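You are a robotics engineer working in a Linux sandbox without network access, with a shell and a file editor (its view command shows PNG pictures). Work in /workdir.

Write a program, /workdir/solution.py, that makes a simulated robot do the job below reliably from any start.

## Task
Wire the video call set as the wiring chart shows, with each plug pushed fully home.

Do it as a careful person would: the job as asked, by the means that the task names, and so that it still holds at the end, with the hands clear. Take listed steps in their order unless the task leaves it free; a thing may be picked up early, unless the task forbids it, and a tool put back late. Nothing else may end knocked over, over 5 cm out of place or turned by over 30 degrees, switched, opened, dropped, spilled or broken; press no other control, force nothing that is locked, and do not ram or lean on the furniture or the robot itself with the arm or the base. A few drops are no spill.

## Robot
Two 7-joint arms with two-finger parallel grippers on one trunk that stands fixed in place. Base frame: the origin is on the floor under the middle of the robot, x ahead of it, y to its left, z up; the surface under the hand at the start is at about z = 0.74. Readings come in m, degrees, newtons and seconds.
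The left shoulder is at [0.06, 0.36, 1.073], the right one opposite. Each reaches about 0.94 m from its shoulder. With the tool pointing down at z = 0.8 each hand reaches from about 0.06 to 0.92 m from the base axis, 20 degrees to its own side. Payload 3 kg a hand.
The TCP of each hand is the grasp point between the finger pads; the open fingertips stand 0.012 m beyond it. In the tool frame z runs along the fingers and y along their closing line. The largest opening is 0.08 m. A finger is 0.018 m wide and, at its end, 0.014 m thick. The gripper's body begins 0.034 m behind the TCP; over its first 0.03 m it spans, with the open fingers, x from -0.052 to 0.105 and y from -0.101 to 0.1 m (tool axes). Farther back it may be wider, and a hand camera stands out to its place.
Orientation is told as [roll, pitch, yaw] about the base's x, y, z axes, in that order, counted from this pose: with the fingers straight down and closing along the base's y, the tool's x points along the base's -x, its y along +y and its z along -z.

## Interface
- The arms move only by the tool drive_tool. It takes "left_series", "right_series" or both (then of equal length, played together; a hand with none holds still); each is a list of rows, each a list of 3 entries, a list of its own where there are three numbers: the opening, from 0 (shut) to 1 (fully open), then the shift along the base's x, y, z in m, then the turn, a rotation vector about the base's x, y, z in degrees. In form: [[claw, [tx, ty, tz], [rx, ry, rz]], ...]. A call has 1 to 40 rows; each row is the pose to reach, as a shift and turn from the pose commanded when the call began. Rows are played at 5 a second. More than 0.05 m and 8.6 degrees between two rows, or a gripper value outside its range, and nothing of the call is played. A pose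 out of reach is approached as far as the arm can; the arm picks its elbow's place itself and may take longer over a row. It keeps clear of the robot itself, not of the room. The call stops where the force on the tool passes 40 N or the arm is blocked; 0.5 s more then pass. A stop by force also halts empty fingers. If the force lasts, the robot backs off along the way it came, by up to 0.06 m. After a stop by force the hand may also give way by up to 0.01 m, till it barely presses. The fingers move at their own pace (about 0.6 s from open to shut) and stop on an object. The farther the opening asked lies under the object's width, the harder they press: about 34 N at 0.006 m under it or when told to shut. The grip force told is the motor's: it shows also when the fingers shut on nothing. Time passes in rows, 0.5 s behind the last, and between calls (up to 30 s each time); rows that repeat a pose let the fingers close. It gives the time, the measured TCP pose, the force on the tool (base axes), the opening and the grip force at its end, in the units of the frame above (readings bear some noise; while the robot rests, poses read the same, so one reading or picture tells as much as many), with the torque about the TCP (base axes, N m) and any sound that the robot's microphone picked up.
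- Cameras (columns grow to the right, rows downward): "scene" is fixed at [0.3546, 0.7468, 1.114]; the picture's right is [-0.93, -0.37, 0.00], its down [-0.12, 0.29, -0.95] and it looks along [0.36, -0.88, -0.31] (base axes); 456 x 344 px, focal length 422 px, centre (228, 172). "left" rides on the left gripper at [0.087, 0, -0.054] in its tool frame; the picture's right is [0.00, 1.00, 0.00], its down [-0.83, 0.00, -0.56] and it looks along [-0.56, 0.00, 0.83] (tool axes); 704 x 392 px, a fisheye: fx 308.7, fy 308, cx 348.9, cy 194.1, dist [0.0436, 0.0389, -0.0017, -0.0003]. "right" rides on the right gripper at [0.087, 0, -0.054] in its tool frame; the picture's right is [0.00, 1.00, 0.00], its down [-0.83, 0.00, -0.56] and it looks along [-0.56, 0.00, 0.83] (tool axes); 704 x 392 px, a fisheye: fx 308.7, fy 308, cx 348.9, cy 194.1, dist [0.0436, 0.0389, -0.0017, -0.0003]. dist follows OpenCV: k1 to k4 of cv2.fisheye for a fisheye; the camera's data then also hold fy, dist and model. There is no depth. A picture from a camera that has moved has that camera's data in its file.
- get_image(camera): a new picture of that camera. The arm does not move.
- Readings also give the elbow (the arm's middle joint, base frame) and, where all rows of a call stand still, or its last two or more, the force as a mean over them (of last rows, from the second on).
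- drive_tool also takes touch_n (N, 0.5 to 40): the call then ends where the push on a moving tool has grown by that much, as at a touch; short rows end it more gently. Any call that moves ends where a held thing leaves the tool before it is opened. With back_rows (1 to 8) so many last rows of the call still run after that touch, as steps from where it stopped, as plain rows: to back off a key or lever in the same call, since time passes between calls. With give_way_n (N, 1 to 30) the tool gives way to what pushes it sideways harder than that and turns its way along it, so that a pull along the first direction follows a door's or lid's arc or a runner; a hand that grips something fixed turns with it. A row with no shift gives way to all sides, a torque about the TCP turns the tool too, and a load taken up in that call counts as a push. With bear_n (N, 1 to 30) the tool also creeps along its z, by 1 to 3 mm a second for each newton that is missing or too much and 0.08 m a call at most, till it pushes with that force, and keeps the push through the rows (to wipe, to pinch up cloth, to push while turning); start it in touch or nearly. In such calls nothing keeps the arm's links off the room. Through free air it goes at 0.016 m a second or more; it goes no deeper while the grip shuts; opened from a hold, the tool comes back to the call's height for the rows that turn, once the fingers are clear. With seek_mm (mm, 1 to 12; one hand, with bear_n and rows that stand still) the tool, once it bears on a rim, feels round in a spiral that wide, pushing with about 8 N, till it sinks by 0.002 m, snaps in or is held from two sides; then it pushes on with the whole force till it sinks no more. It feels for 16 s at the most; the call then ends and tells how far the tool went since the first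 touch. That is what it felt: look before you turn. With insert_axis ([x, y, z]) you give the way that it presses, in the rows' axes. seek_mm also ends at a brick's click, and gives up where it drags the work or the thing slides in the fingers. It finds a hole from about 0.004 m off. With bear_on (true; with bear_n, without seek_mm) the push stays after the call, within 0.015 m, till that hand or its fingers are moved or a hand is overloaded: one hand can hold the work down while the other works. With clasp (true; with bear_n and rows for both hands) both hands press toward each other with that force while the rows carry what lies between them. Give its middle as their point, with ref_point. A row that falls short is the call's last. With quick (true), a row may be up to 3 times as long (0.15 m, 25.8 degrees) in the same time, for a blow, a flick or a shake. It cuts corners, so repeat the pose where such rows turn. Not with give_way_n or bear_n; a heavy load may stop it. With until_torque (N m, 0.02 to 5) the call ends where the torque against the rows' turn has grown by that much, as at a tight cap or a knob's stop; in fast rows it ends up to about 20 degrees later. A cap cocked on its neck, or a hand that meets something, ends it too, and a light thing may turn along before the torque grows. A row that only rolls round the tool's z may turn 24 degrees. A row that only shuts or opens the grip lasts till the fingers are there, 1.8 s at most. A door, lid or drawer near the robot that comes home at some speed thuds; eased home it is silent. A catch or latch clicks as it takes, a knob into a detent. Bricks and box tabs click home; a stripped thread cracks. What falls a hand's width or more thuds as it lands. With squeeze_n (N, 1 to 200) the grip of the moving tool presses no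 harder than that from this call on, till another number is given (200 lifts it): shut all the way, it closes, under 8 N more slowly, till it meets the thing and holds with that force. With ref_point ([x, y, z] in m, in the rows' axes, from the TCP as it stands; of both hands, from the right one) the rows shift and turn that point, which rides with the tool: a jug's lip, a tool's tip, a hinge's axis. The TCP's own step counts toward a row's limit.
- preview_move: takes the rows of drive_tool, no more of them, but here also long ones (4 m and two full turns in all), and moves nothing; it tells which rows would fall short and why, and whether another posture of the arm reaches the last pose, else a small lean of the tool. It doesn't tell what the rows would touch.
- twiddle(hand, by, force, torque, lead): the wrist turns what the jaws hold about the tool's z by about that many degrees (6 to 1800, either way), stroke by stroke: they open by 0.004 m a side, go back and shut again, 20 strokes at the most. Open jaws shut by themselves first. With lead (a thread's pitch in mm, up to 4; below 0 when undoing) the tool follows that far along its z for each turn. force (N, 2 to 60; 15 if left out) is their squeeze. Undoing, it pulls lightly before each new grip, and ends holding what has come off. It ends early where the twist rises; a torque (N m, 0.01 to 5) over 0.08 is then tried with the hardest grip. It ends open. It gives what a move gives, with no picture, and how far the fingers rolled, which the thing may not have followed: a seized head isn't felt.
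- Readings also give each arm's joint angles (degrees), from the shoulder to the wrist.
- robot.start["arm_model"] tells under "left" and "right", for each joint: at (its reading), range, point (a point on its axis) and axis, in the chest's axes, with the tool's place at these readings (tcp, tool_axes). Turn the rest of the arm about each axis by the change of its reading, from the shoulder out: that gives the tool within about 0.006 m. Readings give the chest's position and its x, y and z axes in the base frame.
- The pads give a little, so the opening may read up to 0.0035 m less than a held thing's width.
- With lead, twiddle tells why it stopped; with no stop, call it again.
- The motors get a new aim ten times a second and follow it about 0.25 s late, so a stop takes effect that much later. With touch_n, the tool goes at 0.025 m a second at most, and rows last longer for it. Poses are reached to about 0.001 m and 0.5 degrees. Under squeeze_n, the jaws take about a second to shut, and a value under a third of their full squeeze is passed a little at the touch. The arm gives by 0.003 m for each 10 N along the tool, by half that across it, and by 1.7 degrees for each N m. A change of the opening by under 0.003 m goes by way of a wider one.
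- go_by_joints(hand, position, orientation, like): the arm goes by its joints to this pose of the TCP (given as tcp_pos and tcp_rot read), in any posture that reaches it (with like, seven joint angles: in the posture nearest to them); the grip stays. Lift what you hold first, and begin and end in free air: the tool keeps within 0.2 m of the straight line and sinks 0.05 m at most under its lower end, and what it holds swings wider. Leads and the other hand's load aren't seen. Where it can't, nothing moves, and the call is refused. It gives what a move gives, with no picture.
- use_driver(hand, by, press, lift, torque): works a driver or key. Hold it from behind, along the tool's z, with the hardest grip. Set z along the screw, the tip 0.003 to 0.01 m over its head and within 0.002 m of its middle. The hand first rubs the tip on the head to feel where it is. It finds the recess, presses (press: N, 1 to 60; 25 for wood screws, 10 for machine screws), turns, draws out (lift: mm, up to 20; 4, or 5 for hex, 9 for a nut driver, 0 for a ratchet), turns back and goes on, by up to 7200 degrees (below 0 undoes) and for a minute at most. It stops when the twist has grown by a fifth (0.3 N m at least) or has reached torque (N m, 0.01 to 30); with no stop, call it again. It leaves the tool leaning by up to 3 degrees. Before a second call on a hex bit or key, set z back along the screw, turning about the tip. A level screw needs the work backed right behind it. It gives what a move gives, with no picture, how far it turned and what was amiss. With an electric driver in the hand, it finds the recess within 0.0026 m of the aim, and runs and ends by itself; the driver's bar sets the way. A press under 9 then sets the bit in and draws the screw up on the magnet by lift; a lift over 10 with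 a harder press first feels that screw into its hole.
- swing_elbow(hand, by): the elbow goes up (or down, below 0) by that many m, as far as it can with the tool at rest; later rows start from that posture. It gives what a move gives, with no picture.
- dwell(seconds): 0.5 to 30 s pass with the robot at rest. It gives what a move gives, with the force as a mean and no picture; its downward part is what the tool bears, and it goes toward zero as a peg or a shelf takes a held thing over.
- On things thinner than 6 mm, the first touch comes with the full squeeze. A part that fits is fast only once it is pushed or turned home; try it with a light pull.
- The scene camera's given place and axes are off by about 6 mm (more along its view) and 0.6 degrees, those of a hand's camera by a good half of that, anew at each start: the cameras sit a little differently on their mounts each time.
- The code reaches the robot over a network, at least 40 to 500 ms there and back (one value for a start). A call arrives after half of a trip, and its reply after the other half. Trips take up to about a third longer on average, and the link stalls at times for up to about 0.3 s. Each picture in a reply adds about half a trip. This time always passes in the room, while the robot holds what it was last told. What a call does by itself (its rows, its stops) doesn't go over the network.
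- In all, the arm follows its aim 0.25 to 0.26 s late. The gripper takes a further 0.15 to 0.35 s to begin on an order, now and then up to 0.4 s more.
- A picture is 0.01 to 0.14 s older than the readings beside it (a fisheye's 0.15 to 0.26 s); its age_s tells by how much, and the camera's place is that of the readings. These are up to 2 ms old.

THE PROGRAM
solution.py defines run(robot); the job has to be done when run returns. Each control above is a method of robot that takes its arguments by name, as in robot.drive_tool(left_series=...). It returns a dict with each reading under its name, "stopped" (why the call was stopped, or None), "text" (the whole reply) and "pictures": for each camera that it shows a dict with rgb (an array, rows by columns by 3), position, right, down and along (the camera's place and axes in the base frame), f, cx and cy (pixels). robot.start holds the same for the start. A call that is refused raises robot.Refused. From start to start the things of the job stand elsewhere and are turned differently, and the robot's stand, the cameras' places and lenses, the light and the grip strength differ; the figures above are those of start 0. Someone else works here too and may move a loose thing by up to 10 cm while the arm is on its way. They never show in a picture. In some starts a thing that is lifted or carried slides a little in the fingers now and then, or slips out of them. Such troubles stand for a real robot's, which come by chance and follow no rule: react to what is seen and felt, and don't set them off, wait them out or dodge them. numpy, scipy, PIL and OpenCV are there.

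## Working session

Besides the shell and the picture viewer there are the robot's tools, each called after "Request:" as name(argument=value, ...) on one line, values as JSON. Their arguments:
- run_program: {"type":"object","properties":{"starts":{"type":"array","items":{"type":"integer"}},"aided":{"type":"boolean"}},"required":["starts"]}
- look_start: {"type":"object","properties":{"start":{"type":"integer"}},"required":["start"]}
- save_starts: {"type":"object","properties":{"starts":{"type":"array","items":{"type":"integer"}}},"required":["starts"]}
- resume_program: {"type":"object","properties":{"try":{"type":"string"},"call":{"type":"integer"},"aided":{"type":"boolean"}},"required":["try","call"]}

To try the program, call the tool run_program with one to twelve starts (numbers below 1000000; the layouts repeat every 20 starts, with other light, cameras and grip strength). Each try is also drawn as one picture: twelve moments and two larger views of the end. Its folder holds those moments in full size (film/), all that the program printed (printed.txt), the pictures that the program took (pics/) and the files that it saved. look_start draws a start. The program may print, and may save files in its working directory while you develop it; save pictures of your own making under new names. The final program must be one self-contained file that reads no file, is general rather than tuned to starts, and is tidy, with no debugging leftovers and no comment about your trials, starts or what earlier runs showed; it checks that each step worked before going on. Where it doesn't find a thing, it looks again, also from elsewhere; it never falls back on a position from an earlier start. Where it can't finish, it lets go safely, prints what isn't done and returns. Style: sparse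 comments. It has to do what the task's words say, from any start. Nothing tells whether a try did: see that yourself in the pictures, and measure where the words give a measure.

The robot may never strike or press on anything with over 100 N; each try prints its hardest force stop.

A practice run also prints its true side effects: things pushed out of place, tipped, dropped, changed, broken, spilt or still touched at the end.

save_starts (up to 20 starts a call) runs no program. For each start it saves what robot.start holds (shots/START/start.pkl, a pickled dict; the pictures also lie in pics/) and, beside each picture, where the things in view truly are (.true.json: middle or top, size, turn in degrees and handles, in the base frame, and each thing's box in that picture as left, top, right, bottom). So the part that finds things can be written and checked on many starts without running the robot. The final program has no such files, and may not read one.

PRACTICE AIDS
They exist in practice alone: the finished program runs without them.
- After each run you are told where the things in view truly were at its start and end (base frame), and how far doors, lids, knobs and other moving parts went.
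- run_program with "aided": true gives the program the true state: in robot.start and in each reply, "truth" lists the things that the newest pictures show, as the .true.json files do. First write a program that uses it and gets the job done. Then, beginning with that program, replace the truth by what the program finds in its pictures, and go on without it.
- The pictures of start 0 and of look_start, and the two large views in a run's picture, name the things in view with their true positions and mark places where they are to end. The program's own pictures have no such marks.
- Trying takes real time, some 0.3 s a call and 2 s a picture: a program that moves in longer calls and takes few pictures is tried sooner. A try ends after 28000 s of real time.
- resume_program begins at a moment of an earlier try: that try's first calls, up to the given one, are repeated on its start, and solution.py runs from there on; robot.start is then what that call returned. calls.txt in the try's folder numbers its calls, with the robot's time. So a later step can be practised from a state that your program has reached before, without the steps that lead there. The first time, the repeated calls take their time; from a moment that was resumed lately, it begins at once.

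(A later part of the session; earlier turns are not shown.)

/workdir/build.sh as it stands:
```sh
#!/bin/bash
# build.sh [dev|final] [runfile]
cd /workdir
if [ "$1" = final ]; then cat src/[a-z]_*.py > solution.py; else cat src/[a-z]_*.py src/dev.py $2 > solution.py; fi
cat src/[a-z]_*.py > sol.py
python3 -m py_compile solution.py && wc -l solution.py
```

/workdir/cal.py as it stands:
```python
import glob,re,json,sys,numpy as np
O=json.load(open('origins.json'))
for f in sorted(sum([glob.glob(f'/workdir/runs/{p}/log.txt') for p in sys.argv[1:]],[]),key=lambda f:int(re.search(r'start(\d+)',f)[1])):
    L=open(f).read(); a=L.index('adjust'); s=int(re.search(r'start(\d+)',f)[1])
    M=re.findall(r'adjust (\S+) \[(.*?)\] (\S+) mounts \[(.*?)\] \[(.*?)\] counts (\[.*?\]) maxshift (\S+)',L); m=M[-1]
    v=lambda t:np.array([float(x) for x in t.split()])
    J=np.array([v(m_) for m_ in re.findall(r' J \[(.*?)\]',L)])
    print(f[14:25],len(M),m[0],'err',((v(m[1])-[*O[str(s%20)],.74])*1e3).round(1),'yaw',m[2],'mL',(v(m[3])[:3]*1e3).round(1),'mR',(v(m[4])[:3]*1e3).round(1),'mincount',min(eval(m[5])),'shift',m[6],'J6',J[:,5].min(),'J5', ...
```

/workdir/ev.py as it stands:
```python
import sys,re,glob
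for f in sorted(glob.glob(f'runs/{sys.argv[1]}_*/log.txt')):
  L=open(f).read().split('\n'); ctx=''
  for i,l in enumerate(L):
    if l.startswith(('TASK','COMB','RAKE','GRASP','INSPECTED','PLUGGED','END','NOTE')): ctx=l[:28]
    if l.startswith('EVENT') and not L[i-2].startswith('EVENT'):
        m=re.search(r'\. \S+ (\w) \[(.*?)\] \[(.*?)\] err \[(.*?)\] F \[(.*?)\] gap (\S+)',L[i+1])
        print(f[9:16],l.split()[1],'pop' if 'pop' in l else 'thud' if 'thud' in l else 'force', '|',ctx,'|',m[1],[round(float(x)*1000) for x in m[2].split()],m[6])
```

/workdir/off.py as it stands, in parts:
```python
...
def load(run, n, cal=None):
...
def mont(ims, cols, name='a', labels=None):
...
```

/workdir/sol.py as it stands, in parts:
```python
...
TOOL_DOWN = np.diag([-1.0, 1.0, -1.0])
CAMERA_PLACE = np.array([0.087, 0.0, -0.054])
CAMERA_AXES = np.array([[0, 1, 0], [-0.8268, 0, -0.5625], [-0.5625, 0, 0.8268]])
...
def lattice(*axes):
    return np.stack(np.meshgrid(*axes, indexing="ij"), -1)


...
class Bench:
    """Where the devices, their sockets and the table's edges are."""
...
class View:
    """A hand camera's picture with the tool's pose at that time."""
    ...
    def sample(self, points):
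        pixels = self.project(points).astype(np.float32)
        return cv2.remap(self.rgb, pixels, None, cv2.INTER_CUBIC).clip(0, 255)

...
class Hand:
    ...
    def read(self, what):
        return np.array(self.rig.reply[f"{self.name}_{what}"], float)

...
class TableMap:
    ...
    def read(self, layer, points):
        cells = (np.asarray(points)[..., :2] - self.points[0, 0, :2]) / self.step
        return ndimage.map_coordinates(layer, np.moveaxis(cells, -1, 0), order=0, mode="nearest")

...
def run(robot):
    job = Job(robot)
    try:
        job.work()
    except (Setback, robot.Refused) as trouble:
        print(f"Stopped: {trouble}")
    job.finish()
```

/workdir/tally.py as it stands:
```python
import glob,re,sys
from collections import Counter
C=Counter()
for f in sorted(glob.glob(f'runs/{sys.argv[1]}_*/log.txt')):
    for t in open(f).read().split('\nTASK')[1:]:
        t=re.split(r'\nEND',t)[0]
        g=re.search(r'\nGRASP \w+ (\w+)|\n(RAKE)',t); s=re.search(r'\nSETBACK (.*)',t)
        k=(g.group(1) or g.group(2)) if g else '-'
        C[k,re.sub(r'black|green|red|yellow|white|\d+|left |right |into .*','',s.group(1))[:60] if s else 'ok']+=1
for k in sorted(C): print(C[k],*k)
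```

```bash
cd /workdir; python3 ev.py 028; python3 tally.py 028; python3 cal.py '028_*' | sed -E 's/mL.*mincount/mincount/'; for s in 95 89; do grep -B3 'PLUGGED hub USB 2' runs/028_start$s/log.txt | grep -o "'heard': '[a-z, ]*'"; done; grep -h SETBACK runs/028_*/log.txt | sed -E 's/black|green|red|yellow|white|[0-9]+//g' | cut -c1-90 | sort | uniq -c
```

```text
start80 501.0 pop | GRASP right cable cost 5.37  | r [-251, 15, 44] 0.0037
start83 440.6 pop | COMB t=421.9 view 53 ['left' | l [-158, 286, 14] 0.0012
start85 858.6 pop | GRASP left body cost 2.93 [- | l [-151, -103, 49] 0.0163
start90 960.4 force | GRASP left inserting cost 0. | l [-190, -36, 13] 0.0307
start95 133.1 force | RAKE left | l [-90, 81, 24] 0.0038
start98 900.6 force | GRASP left inserting cost 0. | l [-88, 148, 14] 0.0302
start99 205.6 force | GRASP left inserting cost 0. | l [-232, 287, 15] 0.0212
start99 630.6 force | GRASP left cable cost 4.07 [ | l [-277, 28, 13] 0.0139
start99 789.1 force | GRASP left cable cost 3.79 [ | l [-244, -34, 13] 0.0138
8 RAKE ok
31 body ok
2 body stopped in row  (hand): the held thing the tool; the command
5 body the fingers met something beside the  lead
13 cable ok
5 cable the fingers met something beside the  lead
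1 cable the hand fell short
131 inserting ok
3 inserting the fingers met something beside the  lead
028_start80 2 0.125 err [-0.   0.1 -0.3] yaw -0.018 mincount 2 shift 0.0009 J6 8.0 J5 36.0 oor 0
028_start82 2 0.168 err [-0.6 -0.2  0.5] yaw -0.106 mincount 2 shift 0.0007 J6 12.0 J5 36.0 oor 0
028_start83 2 0.121 err [ 0.  -0.5 -0.5] yaw -0.019 mincount 2 shift 0.0007 J6 -2.0 J5 41.0 oor 0
028_start85 2 0.081 err [ 0.2  0.  -0.2] yaw -0.037 mincount 2 shift 0.0004 J6 10.0 J5 47.0 oor 1
028_start88 2 0.21 err [ 0.3 -0.1 -0.6] yaw 0.006 mincount 2 shift 0.0004 J6 -2.0 J5 54.0 oor 0
028_start89 2 0.049 err [-0.3 -0.1  0.6] yaw -0.003 mincount 2 shift 0.0003 J6 -9.0 J5 60.0 oor 0
028_start90 2 0.16 err [-0.2 -0.2  0.4] yaw 0.008 mincount 2 shift 0.0008 J6 5.0 J5 49.0 oor 0
028_start91 2 0.16 err [-0.   0.2 -0.2] yaw 0.005 mincount 2 shift 0.0008 J6 11.0 J5 42.0 oor 0
028_start95 2 0.102 err [-0.2 -0.2  0.4] yaw 0.019 mincount 2 shift 0.0004 J6 6.0 J5 72.0 oor 0
028_start96 2 0.158 err [-0.7 -0.3  0.1] yaw -0.006 mincount 2 shift 0.0009 J6 6.0 J5 33.0 oor 0
028_start98 2 0.12 err [ 0.  -0.3 -0.5] yaw 0.028 mincount 2 shift 0.0002 J6 4.0 J5 66.0 oor 0
028_start99 2 0.177 err [ 0.  -0.2 -0.8] yaw -0.056 mincount 2 shift 0.0006 J6 1.0 J5 48.0 oor 0
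'heard': 'snap'
'heard': 'snap'
      2 SETBACK stopped in row  (left hand): the held thing left the tool; the commanded pose is n
     13 SETBACK the fingers met something beside the  lead
      1 SETBACK the right hand fell short
```

```bash
cd /workdir && python3 story.py 028_start85 | cut -c1-170 | head -70
```

```text
== 028_start85
16 Non red -43,-384 y-83 s0.99 |r body 3.0 g-0.4
21 Non gre -44,-57 y-83 s0.98 |r body 3.1 g-1.7
26 pow whi -266,-332 y-90 s0.87 |r inse 0.4 g-1.4 IN
31 rou yel -158,-446 y-105 s0.98 |r inse 0.4 g-1.0 IN
36 spe gre -79,426 y90 s0.93 |l inse 1.0 g-1.3 no-snap OUT:speakerphone IN
42 Non gre -26,264 y-30 s0.96 |l body 3.1 g-1.7
47 mon bla -98,316 y82 s0.93 |l body 3.5 g-0.7
52 mon bla -157,376 y68 s0.95 |l inse 0.4 g-0.5 IN
57 spe gre -134,333 y0 s0.97 |l inse 1.9 g-1.3 IN
62 cam red -112,-396 y-90 s0.84 |r cabl 3.9 g-1.5
66 cam red -176,-342 y-53 s0.97 |r body 2.8 g-0.9
71 cam red -250,-342 y-68 s0.99 |r inse 0.5 g-0.6 IN COMB COMB COMB
82 hub bla -190,-52 y-98 s0.92 |l inse 1.5 g-0.6 IN
87 hub red -176,144 y112 s0.98 RELAY |l body 2.9 g-0.7 !pop OUT:hub VIDEO OUT:monitor VIDEO
98 Non bla -38,-14 y68 s0.94 |r body 3.0 g-0.9
103 mon bla -134,176 y53 s0.96 |l inse 0.4 g-1.0 IN
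108 hub red -132,-52 y53 s0.98 |r inse 0.4 g-0.9 IN
113 hub whi -236,-9 y90 s0.89 |r body 3.0 g-1.4
118 hub whi -134,-132 y60 s0.95 |r inse 0.4 g-1.3 IN
123 hub yel -192,88 y68 s0.99 |r inse 1.2 g-0.8 IN
128 hub gre -200,2 y-60 s0.97 |r inse 0.4 g-1.3 IN
133 hub bla -104,-111 y-75 s0.80 RELAY |r cabl 4.0 g-1.4 X:right hand fell short
137 hub bla -91,170 y53 s0.96 |l inse 0.4 g-0.9 IN P P P P P P P P P P
```

```bash
cd /workdir && ./build.sh final && cp solution.py sol_final1.py && md5sum solution.py && grep -n -E "open\(|pickle|truth|print\(|import os|imwrite|TODO|debug" solution.py; grep -n '#' solution.py; awk 'length > 120' solution.py | wc -l
```

```text
1339 solution.py
c61b3481a1c5f48a8073d54f195a3ad5  solution.py
1320:                print(f"Setback: {setback}")
1330:        print("Not done: " + ", ".join(missing) if missing else "All five leads are wired as the chart shows.")
1338:        print(f"Stopped: {trouble}")
17:# Lead: its socket on the hub, its socket on the other device.
48:# Solids behind the front faces as (least x, least y, greatest y, height).
50:    (0.0, -0.433, 0.422, 0.052),      # cases
51:    (0.022, -0.220, -0.166, 0.125),   # conference camera's head
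52:    (0.052, 0.245, 0.470, 0.240),     # screen
53:    (0.060, -0.335, -0.260, 0.175),   # aerials
54:    (0.110, -0.400, 0.400, 0.320),    # chart
66:LEAD = 0.526  # between the middles of a lead's plugs
536:# Typical looks against the table's wood: logarithms of brightness, red/green and green/blue.
897:# A task without a socket only lays the plug down near its goal.
923:        self.tries = Counter()          # by lead and socket
924:        self.failed_grasps = Counter()  # by lead, socket and kind of grasp
925:        self.failed_looks = Counter()   # by lead
926:        self.failed_checks = Counter()  # by socket
1199:        held = Plug(plug.colour, held.place * [1, 0, 1], turn([0, 0, pitch]))  # the pads centre and square it
0
```

Request:
run_program(starts=[100,101,102,103,104,105,106,107,112,113,114,117])

```text
start 100: the program ran to its end; ended at 1181 s after 593 calls; force stops 0; side effects: none; picture: runs/029_start100/film.png
truly, at the start (base frame, m): black lead middle [0.739, 0.013, 0.743]; black plug middle [0.766, -0.246, 0.746], turned -174.0 degrees; black plug middle [0.713, 0.274, 0.746], turned 6.0 degrees; green lead middle [0.614, 0.022, 0.743]; green plug middle [0.609, -0.242, 0.746], turned 178.0 degrees; green plug middle [0.619, 0.286, 0.746], turned -1.0 degrees; red lead middle [0.677, -0.024, 0.743]; red plug middle [0.676, 0.238, 0.746], turned 0.0 degrees; red plug middle [0.677, -0.285, 0.746], turned -180.0 degrees; yellow lead middle [0.553, -0.117, 0.743]; yellow plug middle [0.586, 0.143, 0.746], turned -8.0 degrees; yellow plug middle [0.533, -0.38, 0.746], turned 177.0 degrees; white lead middle [0.547, 0.009, 0.744]; white plug middle [0.542, 0.266, 0.746], turned -1.0 degrees; white plug middle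 [0.643, -0.218, 0.747], turned -132.0 degrees
truly, at the end (base frame, m): black lead middle [0.653, 0.238, 0.751]; black plug middle [0.78, 0.118, 0.767], turned -90.0 degrees; black plug middle [0.78, 0.365, 0.766], turned -90.0 degrees; green lead middle [0.661, 0.177, 0.752]; green plug middle [0.783, 0.044, 0.766], turned -90.0 degrees; green plug middle [0.783, 0.247, 0.766], turned -90.0 degrees; red lead middle [0.661, -0.148, 0.753]; red plug middle [0.78, -0.028, 0.766], turned -90.0 degrees; red plug middle [0.78, -0.185, 0.766], turned -90.0 degrees; yellow lead middle [0.655, -0.163, 0.752]; yellow plug middle [0.782, -0.064, 0.766], turned -89.0 degrees; yellow plug middle [0.783, -0.269, 0.766], turned -90.0 degrees; white lead middle [0.66, -0.247, 0.753]; white plug middle [0.78, -0.101, 0.767], turned -87.0 degrees; white plug middle [0.781, -0.395, 0.766], turned -90.0 degrees
Setback: the fingers met something beside the black lead
Setback: the fingers met something beside the black lead
Setback: the fingers met something beside the black lead
Setback: the fingers met something beside the black lead
Setback: the fingers met something beside the green lead
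All five leads are wired as the chart shows.

start 101: the program ran to its end; ended at 1136 s after 529 calls; force stops 1, the hardest at 40 N; side effects: none; picture: runs/029_start101/film.png
truly, at the start (base frame, m): black lead middle [0.658, 0.163, 0.743]; black plug middle [0.663, -0.098, 0.746], turned -179.0 degrees; black plug middle [0.652, 0.425, 0.746], turned 1.0 degrees; green lead middle [0.584, 0.097, 0.743]; green plug middle [0.581, -0.167, 0.746], turned 179.0 degrees; green plug middle [0.588, 0.361, 0.746], turned -1.0 degrees; red lead middle [0.73, -0.209, 0.743]; red plug middle [0.72, 0.052, 0.746], turned 2.0 degrees; red plug middle [0.739, -0.471, 0.746], turned -178.0 degrees; yellow lead middle [0.609, -0.1, 0.743]; yellow plug middle [0.647, 0.161, 0.746], turned -8.0 degrees; yellow plug middle [0.57, -0.36, 0.746], turned 172.0 degrees; white lead middle [0.54, -0.005, 0.743]; white plug middle [0.528, 0.256, 0.746], turned 2.0 degrees; white plug middle [0.551, -0.267, 0.746], turned -178.0 degrees
truly, at the end (base frame, m): black lead middle [0.604, 0.227, 0.751]; black plug middle [0.73, 0.118, 0.767], turned -90.0 degrees; black plug middle [0.731, 0.365, 0.766], turned -90.0 degrees; green lead middle [0.604, 0.167, 0.751]; green plug middle [0.733, 0.044, 0.766], turned -90.0 degrees; green plug middle [0.733, 0.247, 0.766], turned -90.0 degrees; red lead middle [0.619, -0.157, 0.754]; red plug middle [0.73, -0.028, 0.766], turned -90.0 degrees; red plug middle [0.73, -0.185, 0.766], turned -90.0 degrees; yellow lead middle [0.606, -0.162, 0.751]; yellow plug middle [0.732, -0.064, 0.766], turned -90.0 degrees; yellow plug middle [0.732, -0.269, 0.766], turned -90.0 degrees; white lead middle [0.614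, -0.238, 0.754]; white plug middle [0.73, -0.1, 0.767], turned -91.0 degrees; white plug middle [0.731, -0.395, 0.766], turned -90.0 degrees
Setback: the green plug is no longer where it was seen
Setback: the green plug is no longer where it was seen
All five leads are wired as the chart shows.

start 102: the program ran to its end; ended at 1643 s after 891 calls; force stops 1, the hardest at 40 N; side effects: none; picture: runs/029_start102/film.png
truly, at the start (base frame, m): black lead middle [0.733, 0.067, 0.743]; black plug middle [0.727, -0.194, 0.746], turned 179.0 degrees; black plug middle [0.738, 0.329, 0.746], turned -1.0 degrees; green lead middle [0.689, 0.197, 0.743]; green plug middle [0.641, -0.062, 0.746], turned 169.0 degrees; green plug middle [0.738, 0.456, 0.746], turned -11.0 degrees; red lead middle [0.684, -0.14, 0.743]; red plug middle [0.699, 0.121, 0.746], turned -3.0 degrees; red plug middle [0.669, -0.401, 0.746], turned 177.0 degrees; yellow lead middle [0.616, -0.107, 0.743]; yellow plug middle [0.598, 0.155, 0.746], turned 4.0 degrees; yellow plug middle [0.634, -0.37, 0.746], turned -176.0 degrees; white lead middle [0.522, 0.003, 0.743]; white plug middle [0.531, 0.265, 0.746], turned -2.0 degrees; white plug middle [0.513, -0.259, 0.746], turned 178.0 degrees
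truly, at the end (base frame, m): black lead middle [0.71, 0.179, 0.747]; black plug middle [0.769, -0.068, 0.746], turned -169.0 degrees; black plug middle [0.78, 0.365, 0.767], turned -89.0 degrees; green lead middle [0.655, 0.119, 0.749]; green plug middle [0.783, 0.044, 0.766], turned -89.0 degrees; green plug middle [0.783, 0.247, 0.766], turned -90.0 degrees; red lead middle [0.713, -0.085, 0.751]; red plug middle [0.78, -0.028, 0.766], turned -90.0 degrees; red plug middle [0.78, -0.185, 0.766], turned -90.0 degrees; yellow lead middle [0.712, -0.097, 0.755]; yellow plug middle [0.782, -0.064, 0.766], turned -90.0 degrees; yellow plug middle [0.782, -0.269, 0.766], turned -90.0 degrees; white lead middle [0.741, -0.242, 0.75]; white plug middle [0.781, -0.1, 0.766], turned -90.0 degrees; white plug middle [0.781, -0.395, 0.766], turned -90.0 degrees
Setback: the fingers met something beside the leads
Setback: the fingers met something beside the leads
Setback: the fingers met something beside the leads
Setback: the white plug is no longer where it was seen
Setback: the white plug is no longer where it was seen
Setback: the white plug is no longer where it was seen
Not done: black lead at hub VIDEO

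start 103: the program ran to its end; ended at 1118 s after 561 calls; force stops 0; side effects: none; picture: runs/029_start103/film.png
truly, at the start (base frame, m): black lead middle [0.668, 0.253, 0.743]; black plug middle [0.648, -0.007, 0.746], turned 171.0 degrees; black plug middle [0.678, 0.515, 0.746], turned -2.0 degrees; green lead middle [0.631, 0.155, 0.743]; green plug middle [0.692, -0.102, 0.746], turned -168.0 degrees; green plug middle [0.57, 0.412, 0.746], turned 13.0 degrees; red lead middle [0.676, -0.011, 0.743]; red plug middle [0.714, 0.247, 0.746], turned -9.0 degrees; red plug middle [0.633, -0.27, 0.746], turned 171.0 degrees; yellow lead middle [0.516, 0.067, 0.743]; yellow plug middle [0.525, 0.33, 0.746], turned -2.0 degrees; yellow plug middle [0.507, -0.196, 0.746], turned 178.0 degrees; white lead middle [0.575, -0.038, 0.743]; white plug middle [0.577, 0.224, 0.746], turned 0.0 degrees; white plug middle [0.573, -0.3, 0.746], turned 180.0 degrees
truly, at the end (base frame, m): black lead middle [0.603, 0.336, 0.751]; black plug middle [0.73, 0.218, 0.767], turned -90.0 degrees; black plug middle [0.73, 0.465, 0.766], turned -90.0 degrees; green lead middle [0.61, 0.275, 0.752]; green plug middle [0.733, 0.144, 0.766], turned -90.0 degrees; green plug middle [0.733, 0.347, 0.766], turned -90.0 degrees; red lead middle [0.614, -0.055, 0.754]; red plug middle [0.731, 0.072, 0.766], turned -90.0 degrees; red plug middle [0.73, -0.085, 0.766], turned -89.0 degrees; yellow lead middle [0.602, -0.064, 0.751]; yellow plug middle [0.732, 0.036, 0.766], turned -89.0 degrees; yellow plug middle [0.732, -0.169, 0.766], turned -90.0 degrees; white lead middle [0.613, -0.135, 0.752]; white plug middle [0.731, 0.0, 0.766], turned -90.0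 degrees; white plug middle [0.731, -0.295, 0.766], turned -90.0 degrees
Setback: the fingers met something beside the green lead
All five leads are wired as the chart shows.

start 104: the program ran to its end; ended at 1415 s after 608 calls; force stops 1, the hardest at 40 N; side effects: none; picture: runs/029_start104/film.png
truly, at the start (base frame, m): black lead middle [0.712, 0.124, 0.743]; black plug middle [0.708, -0.137, 0.746], turned 180.0 degrees; black plug middle [0.715, 0.386, 0.746], turned -1.0 degrees; green lead middle [0.66, 0.048, 0.743]; green plug middle [0.704, -0.209, 0.746], turned -162.0 degrees; green plug middle [0.649, 0.311, 0.746], turned 5.0 degrees; red lead middle [0.671, -0.068, 0.744]; red plug middle [0.616, 0.188, 0.746], turned 10.0 degrees; red plug middle [0.725, -0.323, 0.746], turned -167.0 degrees; yellow lead middle [0.6, -0.204, 0.744]; yellow plug middle [0.508, 0.038, 0.747], turned 28.0 degrees; yellow plug middle [0.618, -0.462, 0.746], turned 177.0 degrees; white lead middle [0.578, -0.124, 0.743]; white plug middle [0.578, 0.138, 0.746], turned 0.0 degrees; white plug middle [0.58, -0.386, 0.746], turned -180.0 degrees; wiring chart middle [1.004, 0.087, 0.896], turned -89.0 degrees
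truly, at the end (base frame, m): black lead middle [0.608, 0.221, 0.751]; black plug middle [0.73, 0.118, 0.766], turned -90.0 degrees; black plug middle [0.73, 0.365, 0.766], turned -90.0 degrees; green lead middle [0.613, 0.182, 0.752]; green plug middle [0.733, 0.044, 0.766], turned -90.0 degrees; green plug middle [0.733, 0.247, 0.766], turned -90.0 degrees; red lead middle [0.619, -0.155, 0.753]; red plug middle [0.73, -0.028, 0.767], turned -90.0 degrees; red plug middle [0.731, -0.185, 0.766], turned -90.0 degrees; yellow lead middle [0.61, -0.165, 0.752]; yellow plug middle [0.732, -0.064, 0.766], turned -90.0 degrees; yellow plug middle [0.732, -0.269, 0.766], turned -90.0 degrees; white lead middle [0.611, -0.244, 0.754]; white plug middle [0.73, -0.1, 0.767], turned -90.0 degrees; white plug middle [0.731, -0.395, 0.767], turned -90.0 degrees
Setback: the fingers met something beside the red lead
All five leads are wired as the chart shows.

start 105: the program ran to its end; ended at 1304 s after 581 calls; force stops 1, the hardest at 40 N; side effects: none; picture: runs/029_start105/film.png
truly, at the start (base frame, m): black lead middle [0.71, 0.012, 0.743]; black plug middle [0.768, -0.231, 0.75], turned -144.0 degrees; black plug middle [0.702, 0.27, 0.746], turned 9.0 degrees; green lead middle [0.729, 0.161, 0.743]; green plug middle [0.754, -0.102, 0.746], turned -175.0 degrees; green plug middle [0.706, 0.424, 0.746], turned 5.0 degrees; red lead middle [0.737, -0.167, 0.745]; red plug middle [0.663, 0.078, 0.746], turned 25.0 degrees; red plug middle [0.752, -0.423, 0.746], turned -174.0 degrees; yellow lead middle [0.699, -0.229, 0.744]; yellow plug middle [0.76, 0.027, 0.747], turned -17.0 degrees; yellow plug middle [0.638, -0.485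, 0.746], turned 167.0 degrees; white lead middle [0.526, -0.109, 0.743]; white plug middle [0.52, 0.152, 0.746], turned 1.0 degrees; white plug middle [0.531, -0.371, 0.746], turned -179.0 degrees
truly, at the end (base frame, m): black lead middle [0.652, 0.181, 0.751]; black plug middle [0.78, 0.068, 0.765], turned -90.0 degrees; black plug middle [0.781, 0.315, 0.766], turned -90.0 degrees; green lead middle [0.659, 0.123, 0.75]; green plug middle [0.783, -0.006, 0.766], turned -90.0 degrees; green plug middle [0.783, 0.197, 0.766], turned -90.0 degrees; red lead middle [0.666, -0.204, 0.755]; red plug middle [0.78, -0.078, 0.766], turned -89.0 degrees; red plug middle [0.78, -0.235, 0.766], turned -90.0 degrees; yellow lead middle [0.658, -0.202, 0.751]; yellow plug middle [0.782, -0.114, 0.766], turned -90.0 degrees; yellow plug middle [0.782, -0.319, 0.766], turned -90.0 degrees; white lead middle [0.662, -0.289, 0.75]; white plug middle [0.781, -0.15, 0.767], turned -90.0 degrees; white plug middle [0.781, -0.445, 0.765], turned -90.0 degrees
All five leads are wired as the chart shows.

start 106: the program ran to its end; ended at 1197 s after 613 calls; force stops 1, the hardest at 40 N; side effects: none; picture: runs/029_start106/film.png
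truly, at the start (base frame, m): black lead middle [0.662, -0.101, 0.743]; black plug middle [0.714, -0.358, 0.746], turned -168.0 degrees; black plug middle [0.621, 0.157, 0.746], turned 6.0 degrees; green lead middle [0.596, 0.024, 0.743]; green plug middle [0.572, -0.239, 0.746], turned 176.0 degrees; green plug middle [0.62, 0.287, 0.746], turned -5.0 degrees; red lead middle [0.579, -0.109, 0.745]; red plug middle [0.558, 0.146, 0.746], turned -10.0 degrees; red plug middle [0.648, -0.359, 0.746], turned -166.0 degrees; yellow lead middle [0.615, -0.231, 0.745]; yellow plug middle [0.651, 0.024, 0.748], turned -18.0 degrees; yellow plug middle [0.601, -0.491, 0.746], turned 173.0 degrees; white lead middle [0.472, -0.153, 0.743]; white plug middle [0.468, 0.108, 0.746], turned 1.0 degrees; white plug middle [0.476, -0.415, 0.746], turned -179.0 degrees; wiring chart middle [0.982, -0.024, 0.896], turned -95.0 degrees
truly, at the end (base frame, m): black lead middle [0.603, 0.138, 0.75]; black plug middle [0.73, 0.018, 0.766], turned -90.0 degrees; black plug middle [0.73, 0.265, 0.766], turned -90.0 degrees; green lead middle [0.604, 0.065, 0.752]; green plug middle [0.733, -0.056, 0.766], turned -90.0 degrees; green plug middle [0.733, 0.147, 0.766], turned -90.0 degrees; red lead middle [0.61, -0.241, 0.753]; red plug middle [0.73, -0.128, 0.766], turned -90.0 degrees; red plug middle [0.731, -0.285, 0.766], turned -90.0 degrees; yellow lead middle [0.607, -0.286, 0.751]; yellow plug middle [0.733, -0.164, 0.766], turned -90.0 degrees; yellow plug middle [0.732, -0.369, 0.766], turned -90.0 degrees; white lead middle [0.609, -0.347, 0.75]; white plug middle [0.731, -0.2, 0.765], turned -90.0 degrees; white plug middle [0.731, -0.495, 0.766], turned -90.0 degrees
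All five leads are wired as the chart shows.

start 107: the program ran to its end; ended at 1180 s after 570 calls; force stops 1, the hardest at 40 N; side effects: none; picture: runs/029_start107/film.png
truly, at the start (base frame, m): black lead middle [0.667, 0.017, 0.743]; black plug middle [0.668, -0.24, 0.746], turned 167.0 degrees; black plug middle [0.631, 0.274, 0.746], turned 2.0 degrees; green lead middle [0.594, 0.037, 0.743]; green plug middle [0.599, -0.227, 0.746], turned -179.0 degrees; green plug middle [0.589, 0.301, 0.746], turned 1.0 degrees; red lead middle [0.629, -0.112, 0.743]; red plug middle [0.604, 0.147, 0.746], turned 2.0 degrees; red plug middle [0.655, -0.371, 0.746], turned -179.0 degrees; yellow lead middle [0.573, -0.208, 0.743]; yellow plug middle [0.563, 0.055, 0.746], turned 2.0 degrees; yellow plug middle [0.583, -0.471, 0.746], turned -178.0 degrees; white lead middle [0.524, -0.044, 0.743]; white plug middle [0.549, 0.216, 0.746], turned -5.0 degrees; white plug middle [0.499, -0.305, 0.746], turned 175.0 degrees
truly, at the end (base frame, m): black lead middle [0.603, 0.187, 0.75]; black plug middle [0.73, 0.068, 0.766], turned -90.0 degrees; black plug middle [0.73, 0.315, 0.766], turned -90.0 degrees; green lead middle [0.608, 0.121, 0.752]; green plug middle [0.733, -0.006, 0.766], turned -90.0 degrees; green plug middle [0.733, 0.197, 0.766], turned -90.0 degrees; red lead middle [0.61, -0.193, 0.752]; red plug middle [0.73, -0.078, 0.766], turned -90.0 degrees; red plug middle [0.73, -0.235, 0.766], turned -90.0 degrees; yellow lead middle [0.602, -0.231, 0.75]; yellow plug middle [0.732, -0.114, 0.766], turned -89.0 degrees; yellow plug middle [0.732, -0.319, 0.766], turned -90.0 degrees; white lead middle [0.61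, -0.294, 0.753]; white plug middle [0.731, -0.15, 0.766], turned -89.0 degrees; white plug middle [0.731, -0.445, 0.766], turned -91.0 degrees
Setback: the fingers met something beside the yellow lead
Setback: stopped in row 12 (right hand): the held thing left the tool; the commanded pose is now the measured one
All five leads are wired as the chart shows.

start 112: the program ran to its end; ended at 1083 s after 453 calls; force stops 1, the hardest at 40 N; side effects: none; picture: runs/029_start112/film.png
truly, at the start (base frame, m): black lead middle [0.732, 0.183, 0.743]; black plug middle [0.738, -0.078, 0.746], turned -179.0 degrees; black plug middle [0.725, 0.445, 0.746], turned 1.0 degrees; green lead middle [0.654, 0.152, 0.744]; green plug middle [0.655, -0.112, 0.746], turned 176.0 degrees; green plug middle [0.635, 0.416, 0.746], turned 3.0 degrees; red lead middle [0.672, -0.097, 0.746]; red plug middle [0.674, 0.161, 0.746], turned -7.0 degrees; red plug middle [0.687, -0.357, 0.746], turned -177.0 degrees; yellow lead middle [0.667, -0.008, 0.743]; yellow plug middle [0.599, 0.242, 0.746], turned 8.0 degrees; yellow plug middle [0.729, -0.26, 0.746], turned -176.0 degrees; white lead middle [0.538, 0.031, 0.743]; white plug middle [0.532, 0.292, 0.746], turned 1.0 degrees; white plug middle [0.543, -0.231, 0.746], turned -179.0 degrees
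truly, at the end (base frame, m): black lead middle [0.652, 0.238, 0.75]; black plug middle [0.78, 0.118, 0.766], turned -90.0 degrees; black plug middle [0.78, 0.365, 0.766], turned -90.0 degrees; green lead middle [0.66, 0.174, 0.752]; green plug middle [0.783, 0.044, 0.766], turned -90.0 degrees; green plug middle [0.783, 0.247, 0.766], turned -90.0 degrees; red lead middle [0.662, -0.148, 0.752]; red plug middle [0.78, -0.028, 0.766], turned -90.0 degrees; red plug middle [0.78, -0.185, 0.766], turned -90.0 degrees; yellow lead middle [0.655, -0.174, 0.751]; yellow plug middle [0.783, -0.064, 0.766], turned -90.0 degrees; yellow plug middle [0.782, -0.269, 0.766], turned -90.0 degrees; white lead middle [0.661, -0.248, 0.754]; white plug middle [0.781, -0.1, 0.765], turned -90.0 degrees; white plug middle [0.781, -0.395, 0.767], turned -90.0 degrees
All five leads are wired as the chart shows.

start 113: the program ran to its end; ended at 1044 s after 468 calls; force stops 0; side effects: none; picture: runs/029_start113/film.png
truly, at the start (base frame, m): black lead middle [0.649, 0.011, 0.743]; black plug middle [0.664, -0.25, 0.746], turned -177.0 degrees; black plug middle [0.634, 0.272, 0.746], turned 3.0 degrees; green lead middle [0.56, 0.105, 0.743]; green plug middle [0.585, -0.157, 0.746], turned -175.0 degrees; green plug middle [0.535, 0.368, 0.746], turned 5.0 degrees; red lead middle [0.617, -0.078, 0.743]; red plug middle [0.623, 0.183, 0.746], turned -1.0 degrees; red plug middle [0.611, -0.34, 0.746], turned 179.0 degrees; yellow lead middle [0.561, -0.202, 0.743]; yellow plug middle [0.533, 0.06, 0.746], turned 6.0 degrees; yellow plug middle [0.589, -0.464, 0.746], turned -174.0 degrees; white lead middle [0.484, -0.04, 0.743]; white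 plug middle [0.494, 0.222, 0.746], turned -2.0 degrees; white plug middle [0.473, -0.301, 0.746], turned 178.0 degrees
truly, at the end (base frame, m): black lead middle [0.603, 0.188, 0.752]; black plug middle [0.73, 0.068, 0.767], turned -90.0 degrees; black plug middle [0.73, 0.315, 0.767], turned -90.0 degrees; green lead middle [0.611, 0.126, 0.752]; green plug middle [0.733, -0.006, 0.766], turned -90.0 degrees; green plug middle [0.733, 0.197, 0.766], turned -90.0 degrees; red lead middle [0.609, -0.187, 0.752]; red plug middle [0.73, -0.078, 0.766], turned -90.0 degrees; red plug middle [0.73, -0.235, 0.766], turned -90.0 degrees; yellow lead middle [0.605, -0.215, 0.75]; yellow plug middle [0.732, -0.114, 0.767], turned -90.0 degrees; yellow plug middle [0.732, -0.319, 0.767], turned -90.0 degrees; white lead middle [0.611, -0.295, 0.753]; white plug middle [0.731, -0.151, 0.767], turned -89.0 degrees; white plug middle [0.73, -0.445, 0.767], turned -90.0 degrees
Setback: the fingers did not close on the yellow lead alone
All five leads are wired as the chart shows.

start 114: the program ran to its end; ended at 1068 s after 458 calls; force stops 0; side effects: none; picture: runs/029_start114/film.png
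truly, at the start (base frame, m): black lead middle [0.726, -0.03, 0.743]; black plug middle [0.715, -0.291, 0.746], turned 178.0 degrees; black plug middle [0.737, 0.231, 0.746], turned -2.0 degrees; green lead middle [0.66, 0.094, 0.743]; green plug middle [0.635, -0.169, 0.746], turned 174.0 degrees; green plug middle [0.686, 0.357, 0.746], turned -6.0 degrees; red lead middle [0.686, -0.101, 0.743]; red plug middle [0.687, 0.16, 0.746], turned 0.0 degrees; red plug middle [0.685, -0.363, 0.746], turned 180.0 degrees; yellow lead middle [0.587, -0.226, 0.743]; yellow plug middle [0.595, 0.037, 0.746], turned -2.0 degrees; yellow plug middle [0.579, -0.49, 0.746], turned 178.0 degrees; white lead middle [0.563, 0.033, 0.743]; white plug middle [0.585, 0.294, 0.746], turned -5.0 degrees; white plug middle [0.541, -0.228, 0.746], turned 175.0 degrees
truly, at the end (base frame, m): black lead middle [0.653, 0.189, 0.751]; black plug middle [0.78, 0.068, 0.767], turned -90.0 degrees; black plug middle [0.78, 0.315, 0.766], turned -90.0 degrees; green lead middle [0.655, 0.117, 0.752]; green plug middle [0.783, -0.006, 0.766], turned -90.0 degrees; green plug middle [0.783, 0.197, 0.766], turned -90.0 degrees; red lead middle [0.662, -0.189, 0.751]; red plug middle [0.781, -0.078, 0.766], turned -90.0 degrees; red plug middle [0.78, -0.235, 0.766], turned -90.0 degrees; yellow lead middle [0.653, -0.231, 0.751]; yellow plug middle [0.782, -0.114, 0.766], turned -89.0 degrees; yellow plug middle [0.783, -0.319, 0.766], turned -90.0 degrees; white lead middle [0.661, -0.294, 0.754]; white plug middle [0.78, -0.15, 0.767], turned -90.0 degrees; white plug middle [0.781, -0.445, 0.766], turned -90.0 degrees
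All five leads are wired as the chart shows.

start 117: the program ran to its end; ended at 1058 s after 530 calls; force stops 0; side effects: none; picture: runs/029_start117/film.png
truly, at the start (base frame, m): black lead middle [0.738, 0.17, 0.744]; black plug middle [0.681, -0.084, 0.746], turned 162.0 degrees; black plug middle [0.751, 0.428, 0.746], turned 6.0 degrees; green lead middle [0.616, 0.018, 0.743]; green plug middle [0.602, -0.245, 0.746], turned 177.0 degrees; green plug middle [0.629, 0.282, 0.746], turned -3.0 degrees; red lead middle [0.726, -0.031, 0.743]; red plug middle [0.692, 0.226, 0.746], turned 3.0 degrees; red plug middle [0.754, -0.289, 0.746], turned 180.0 degrees; yellow lead middle [0.585, -0.126, 0.743]; yellow plug middle [0.575, 0.137, 0.746], turned 4.0 degrees; yellow plug middle [0.57, -0.389, 0.746], turned 175.0 degrees; white lead middle [0.553, 0.021, 0.743]; white plug middle [0.543, 0.282, 0.746], turned 2.0 degrees; white plug middle [0.563, -0.241, 0.746], turned -178.0 degrees
truly, at the end (base frame, m): black lead middle [0.653, 0.235, 0.75]; black plug middle [0.78, 0.118, 0.767], turned -90.0 degrees; black plug middle [0.78, 0.365, 0.766], turned -90.0 degrees; green lead middle [0.661, 0.178, 0.752]; green plug middle [0.783, 0.044, 0.766], turned -90.0 degrees; green plug middle [0.783, 0.247, 0.766], turned -90.0 degrees; red lead middle [0.661, -0.14, 0.752]; red plug middle [0.78, -0.028, 0.766], turned -90.0 degrees; red plug middle [0.78, -0.185, 0.766], turned -90.0 degrees; yellow lead middle [0.655, -0.164, 0.75]; yellow plug middle [0.782, -0.064, 0.766], turned -89.0 degrees; yellow plug middle [0.782, -0.269, 0.766], turned -90.0 degrees; white lead middle [0.661, -0.244, 0.752]; white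 plug middle [0.781, -0.1, 0.766], turned -90.0 degrees; white plug middle [0.781, -0.395, 0.766], turned -91.0 degrees
All five leads are wired as the chart shows.
```

```bash
cd /workdir; ls runs/029_start102/pics | wc -l; ls runs/029_start102/pics | head -8; cat runs/029_start102/pics/$(ls runs/029_start102/pics | grep json | sed -n 30p) | tr -d ' \n' | head -c 700
```

```text
438
000_left.json
000_left.png
000_right.json
000_right.png
000_scene.json
000_scene.png
003_left.json
003_left.png
{"position":[0.6614,0.5161,0.9169],"right":[-0.0046,1.0,-0.0004],"down":[0.8279,0.004,0.5609],"along":[0.5609,0.0022,-0.8279],"f":308.7,"cx":348.9,"cy":194.1,"fy":308.0,"dist":[0.0436,0.0389,-0.0017,-0.0003],"model":"fisheye","age_s":0.22}
```

View /workdir/runs/029_start102/film.png

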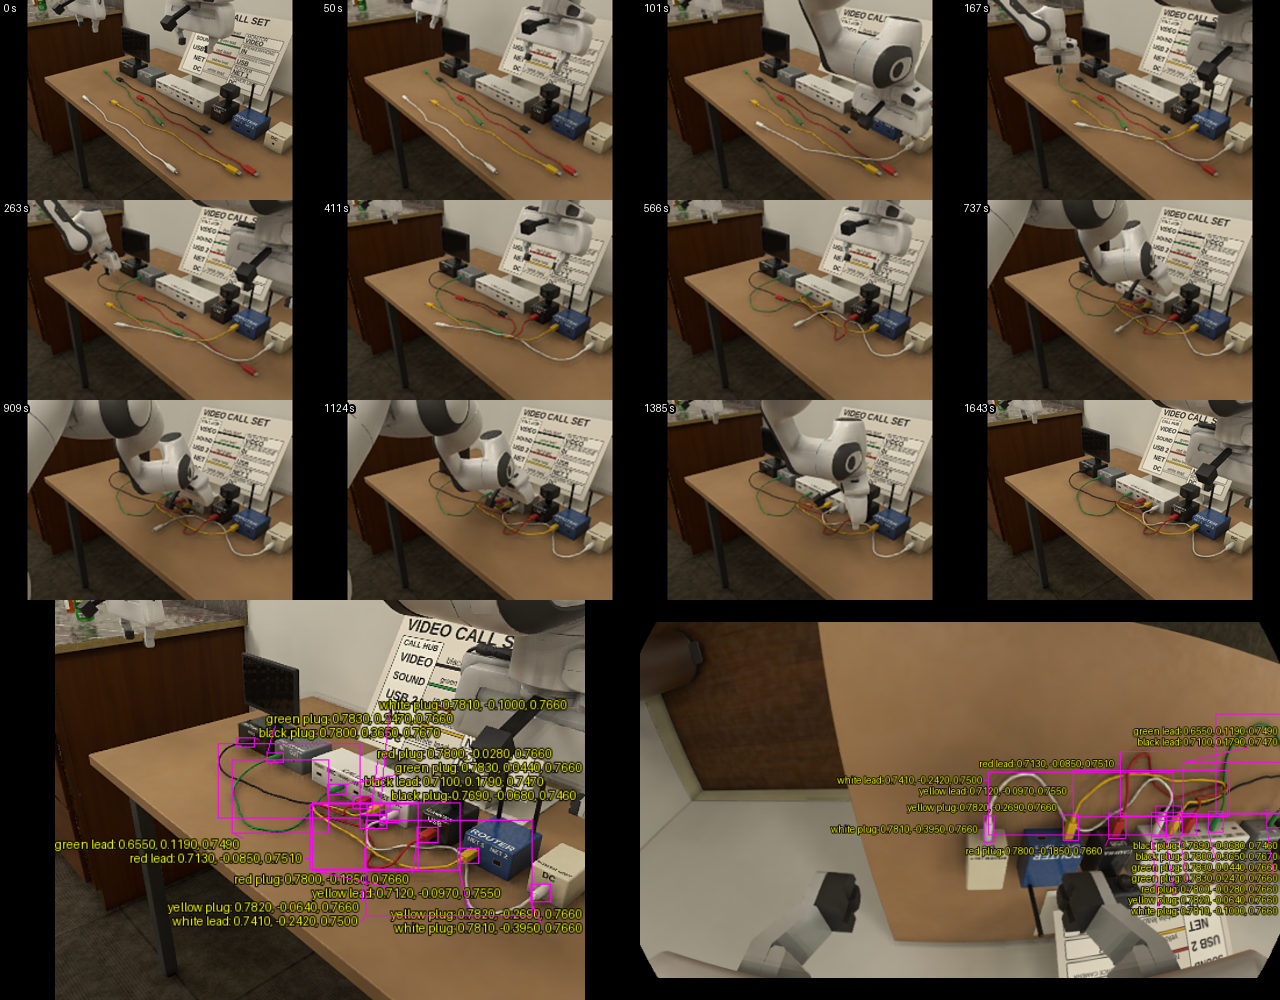

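```bash
cd /workdir && cat > fin.py <<'EOF'
"""Views of a final-build run from its pics (reported camera poses)."""
import glob,json,types,re,numpy as np,cv2
from off import *
O=json.load(open('/workdir/origins.json'))
def pics(run):
    s=int(run.split('start')[1]); b=Bench(); b.origin=np.r_[O[str(s%20)],.74]; b.front,b.left,b.right=-.308,.587,-.603
    T=[float(l.split()[1]) for l in open(f'/workdir/runs/{run}/calls.txt')]; out=[]
    for f in sorted(glob.glob(f'/workdir/runs/{run}/pics/*_[lr]*.json'),key=lambda f:int(f.split('/')[-1].split('_')[0])):
        p=json.load(open(f)); n,name=f.split('/')[-1][:-5].split('_'); p['rgb']=cv2.imread(f[:-4]+'png')[...,::-1]
        A=np.array([p['right'],p['down'],p['along']]); M=(CAMERA_AXES.T@A).T
        tool=(np.array(p['position'])-M@CAMERA_PLACE,M@TOOL_DOWN,.08)
        v=View(types.SimpleNamespace(bench=b,mount=np.zeros(6),name=name,base_pose=lambda:tool),p); v.n=int(n); v.t=T[max(v.n-1,0)]; out.append(v)
    return out
def surveys(run):
    V=pics(run); return [(a,b) for a,b in zip(V,V[1:]) if b.n==a.n+1 and a.hand.name!=b.hand.name]
def top(pair,step=.002,y=(.5,-.5),x=(.02,-.33)):
    P=lattice(np.arange(*x,-step),np.arange(*y,-step),[.005])[:,:,0]
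    return np.where(P[...,1:2]>0,pair[0].sample(P),pair[1].sample(P))
if __name__=='__main__':
    import sys
    S=[s for s in surveys(sys.argv[1]) if float(sys.argv[2])<s[0].t<float(sys.argv[3])]
    mont([top(s,.0015) for s in S],2,labels=[f'{s[0].n} t={s[0].t}' for s in S])
EOF
python3 fin.py 029_start102 270 760
```

```text
Traceback (most recent call last):
  File "/workdir/fin.py", line 21, in <module>
    S=[s for s in surveys(sys.argv[1]) if float(sys.argv[2])<s[0].t<float(sys.argv[3])]
                  ~~~~~~~^^^^^^^^^^^^^
  File "/workdir/fin.py", line 15, in surveys
    V=pics(run); return [(a,b) for a,b in zip(V,V[1:]) if b.n==a.n+1 and a.hand.name!=b.hand.name]
  File "/workdir/fin.py", line 12, in pics
    v=View(types.SimpleNamespace(bench=b,mount=np.zeros(6),name=name,base_pose=lambda:tool),p); v.n=int(n); v.t=T[max(v.n-1,0)]; out.append(v)
                                                                                                                ~^^^^^^^^^^^^^^
IndexError: list index out of range
```

View /workdir/v/a.png

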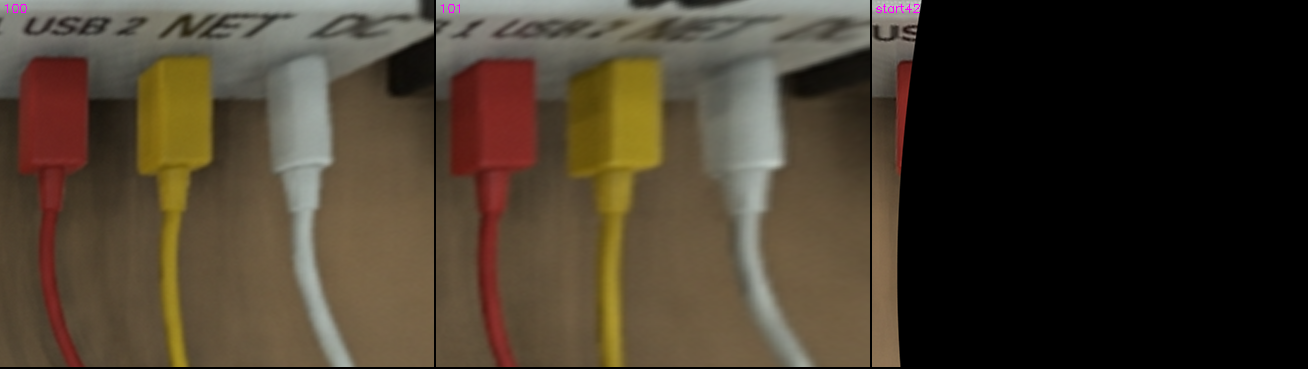

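```bash
cd /workdir && python3 - <<'EOF'
s=open('fin.py').read()
s=s.replace("for l in open(f'/workdir/runs/{run}/calls.txt')]","for l in open(f'/workdir/runs/{run}/calls.txt') if 'get_image' in l]").replace("v.t=T[max(v.n-1,0)]","v.t=T[max(len(out)-2,0)]")
open('fin.py','w').write(s)
EOF
python3 fin.py 029_start102 270 760 && echo done
```

```text
done
```

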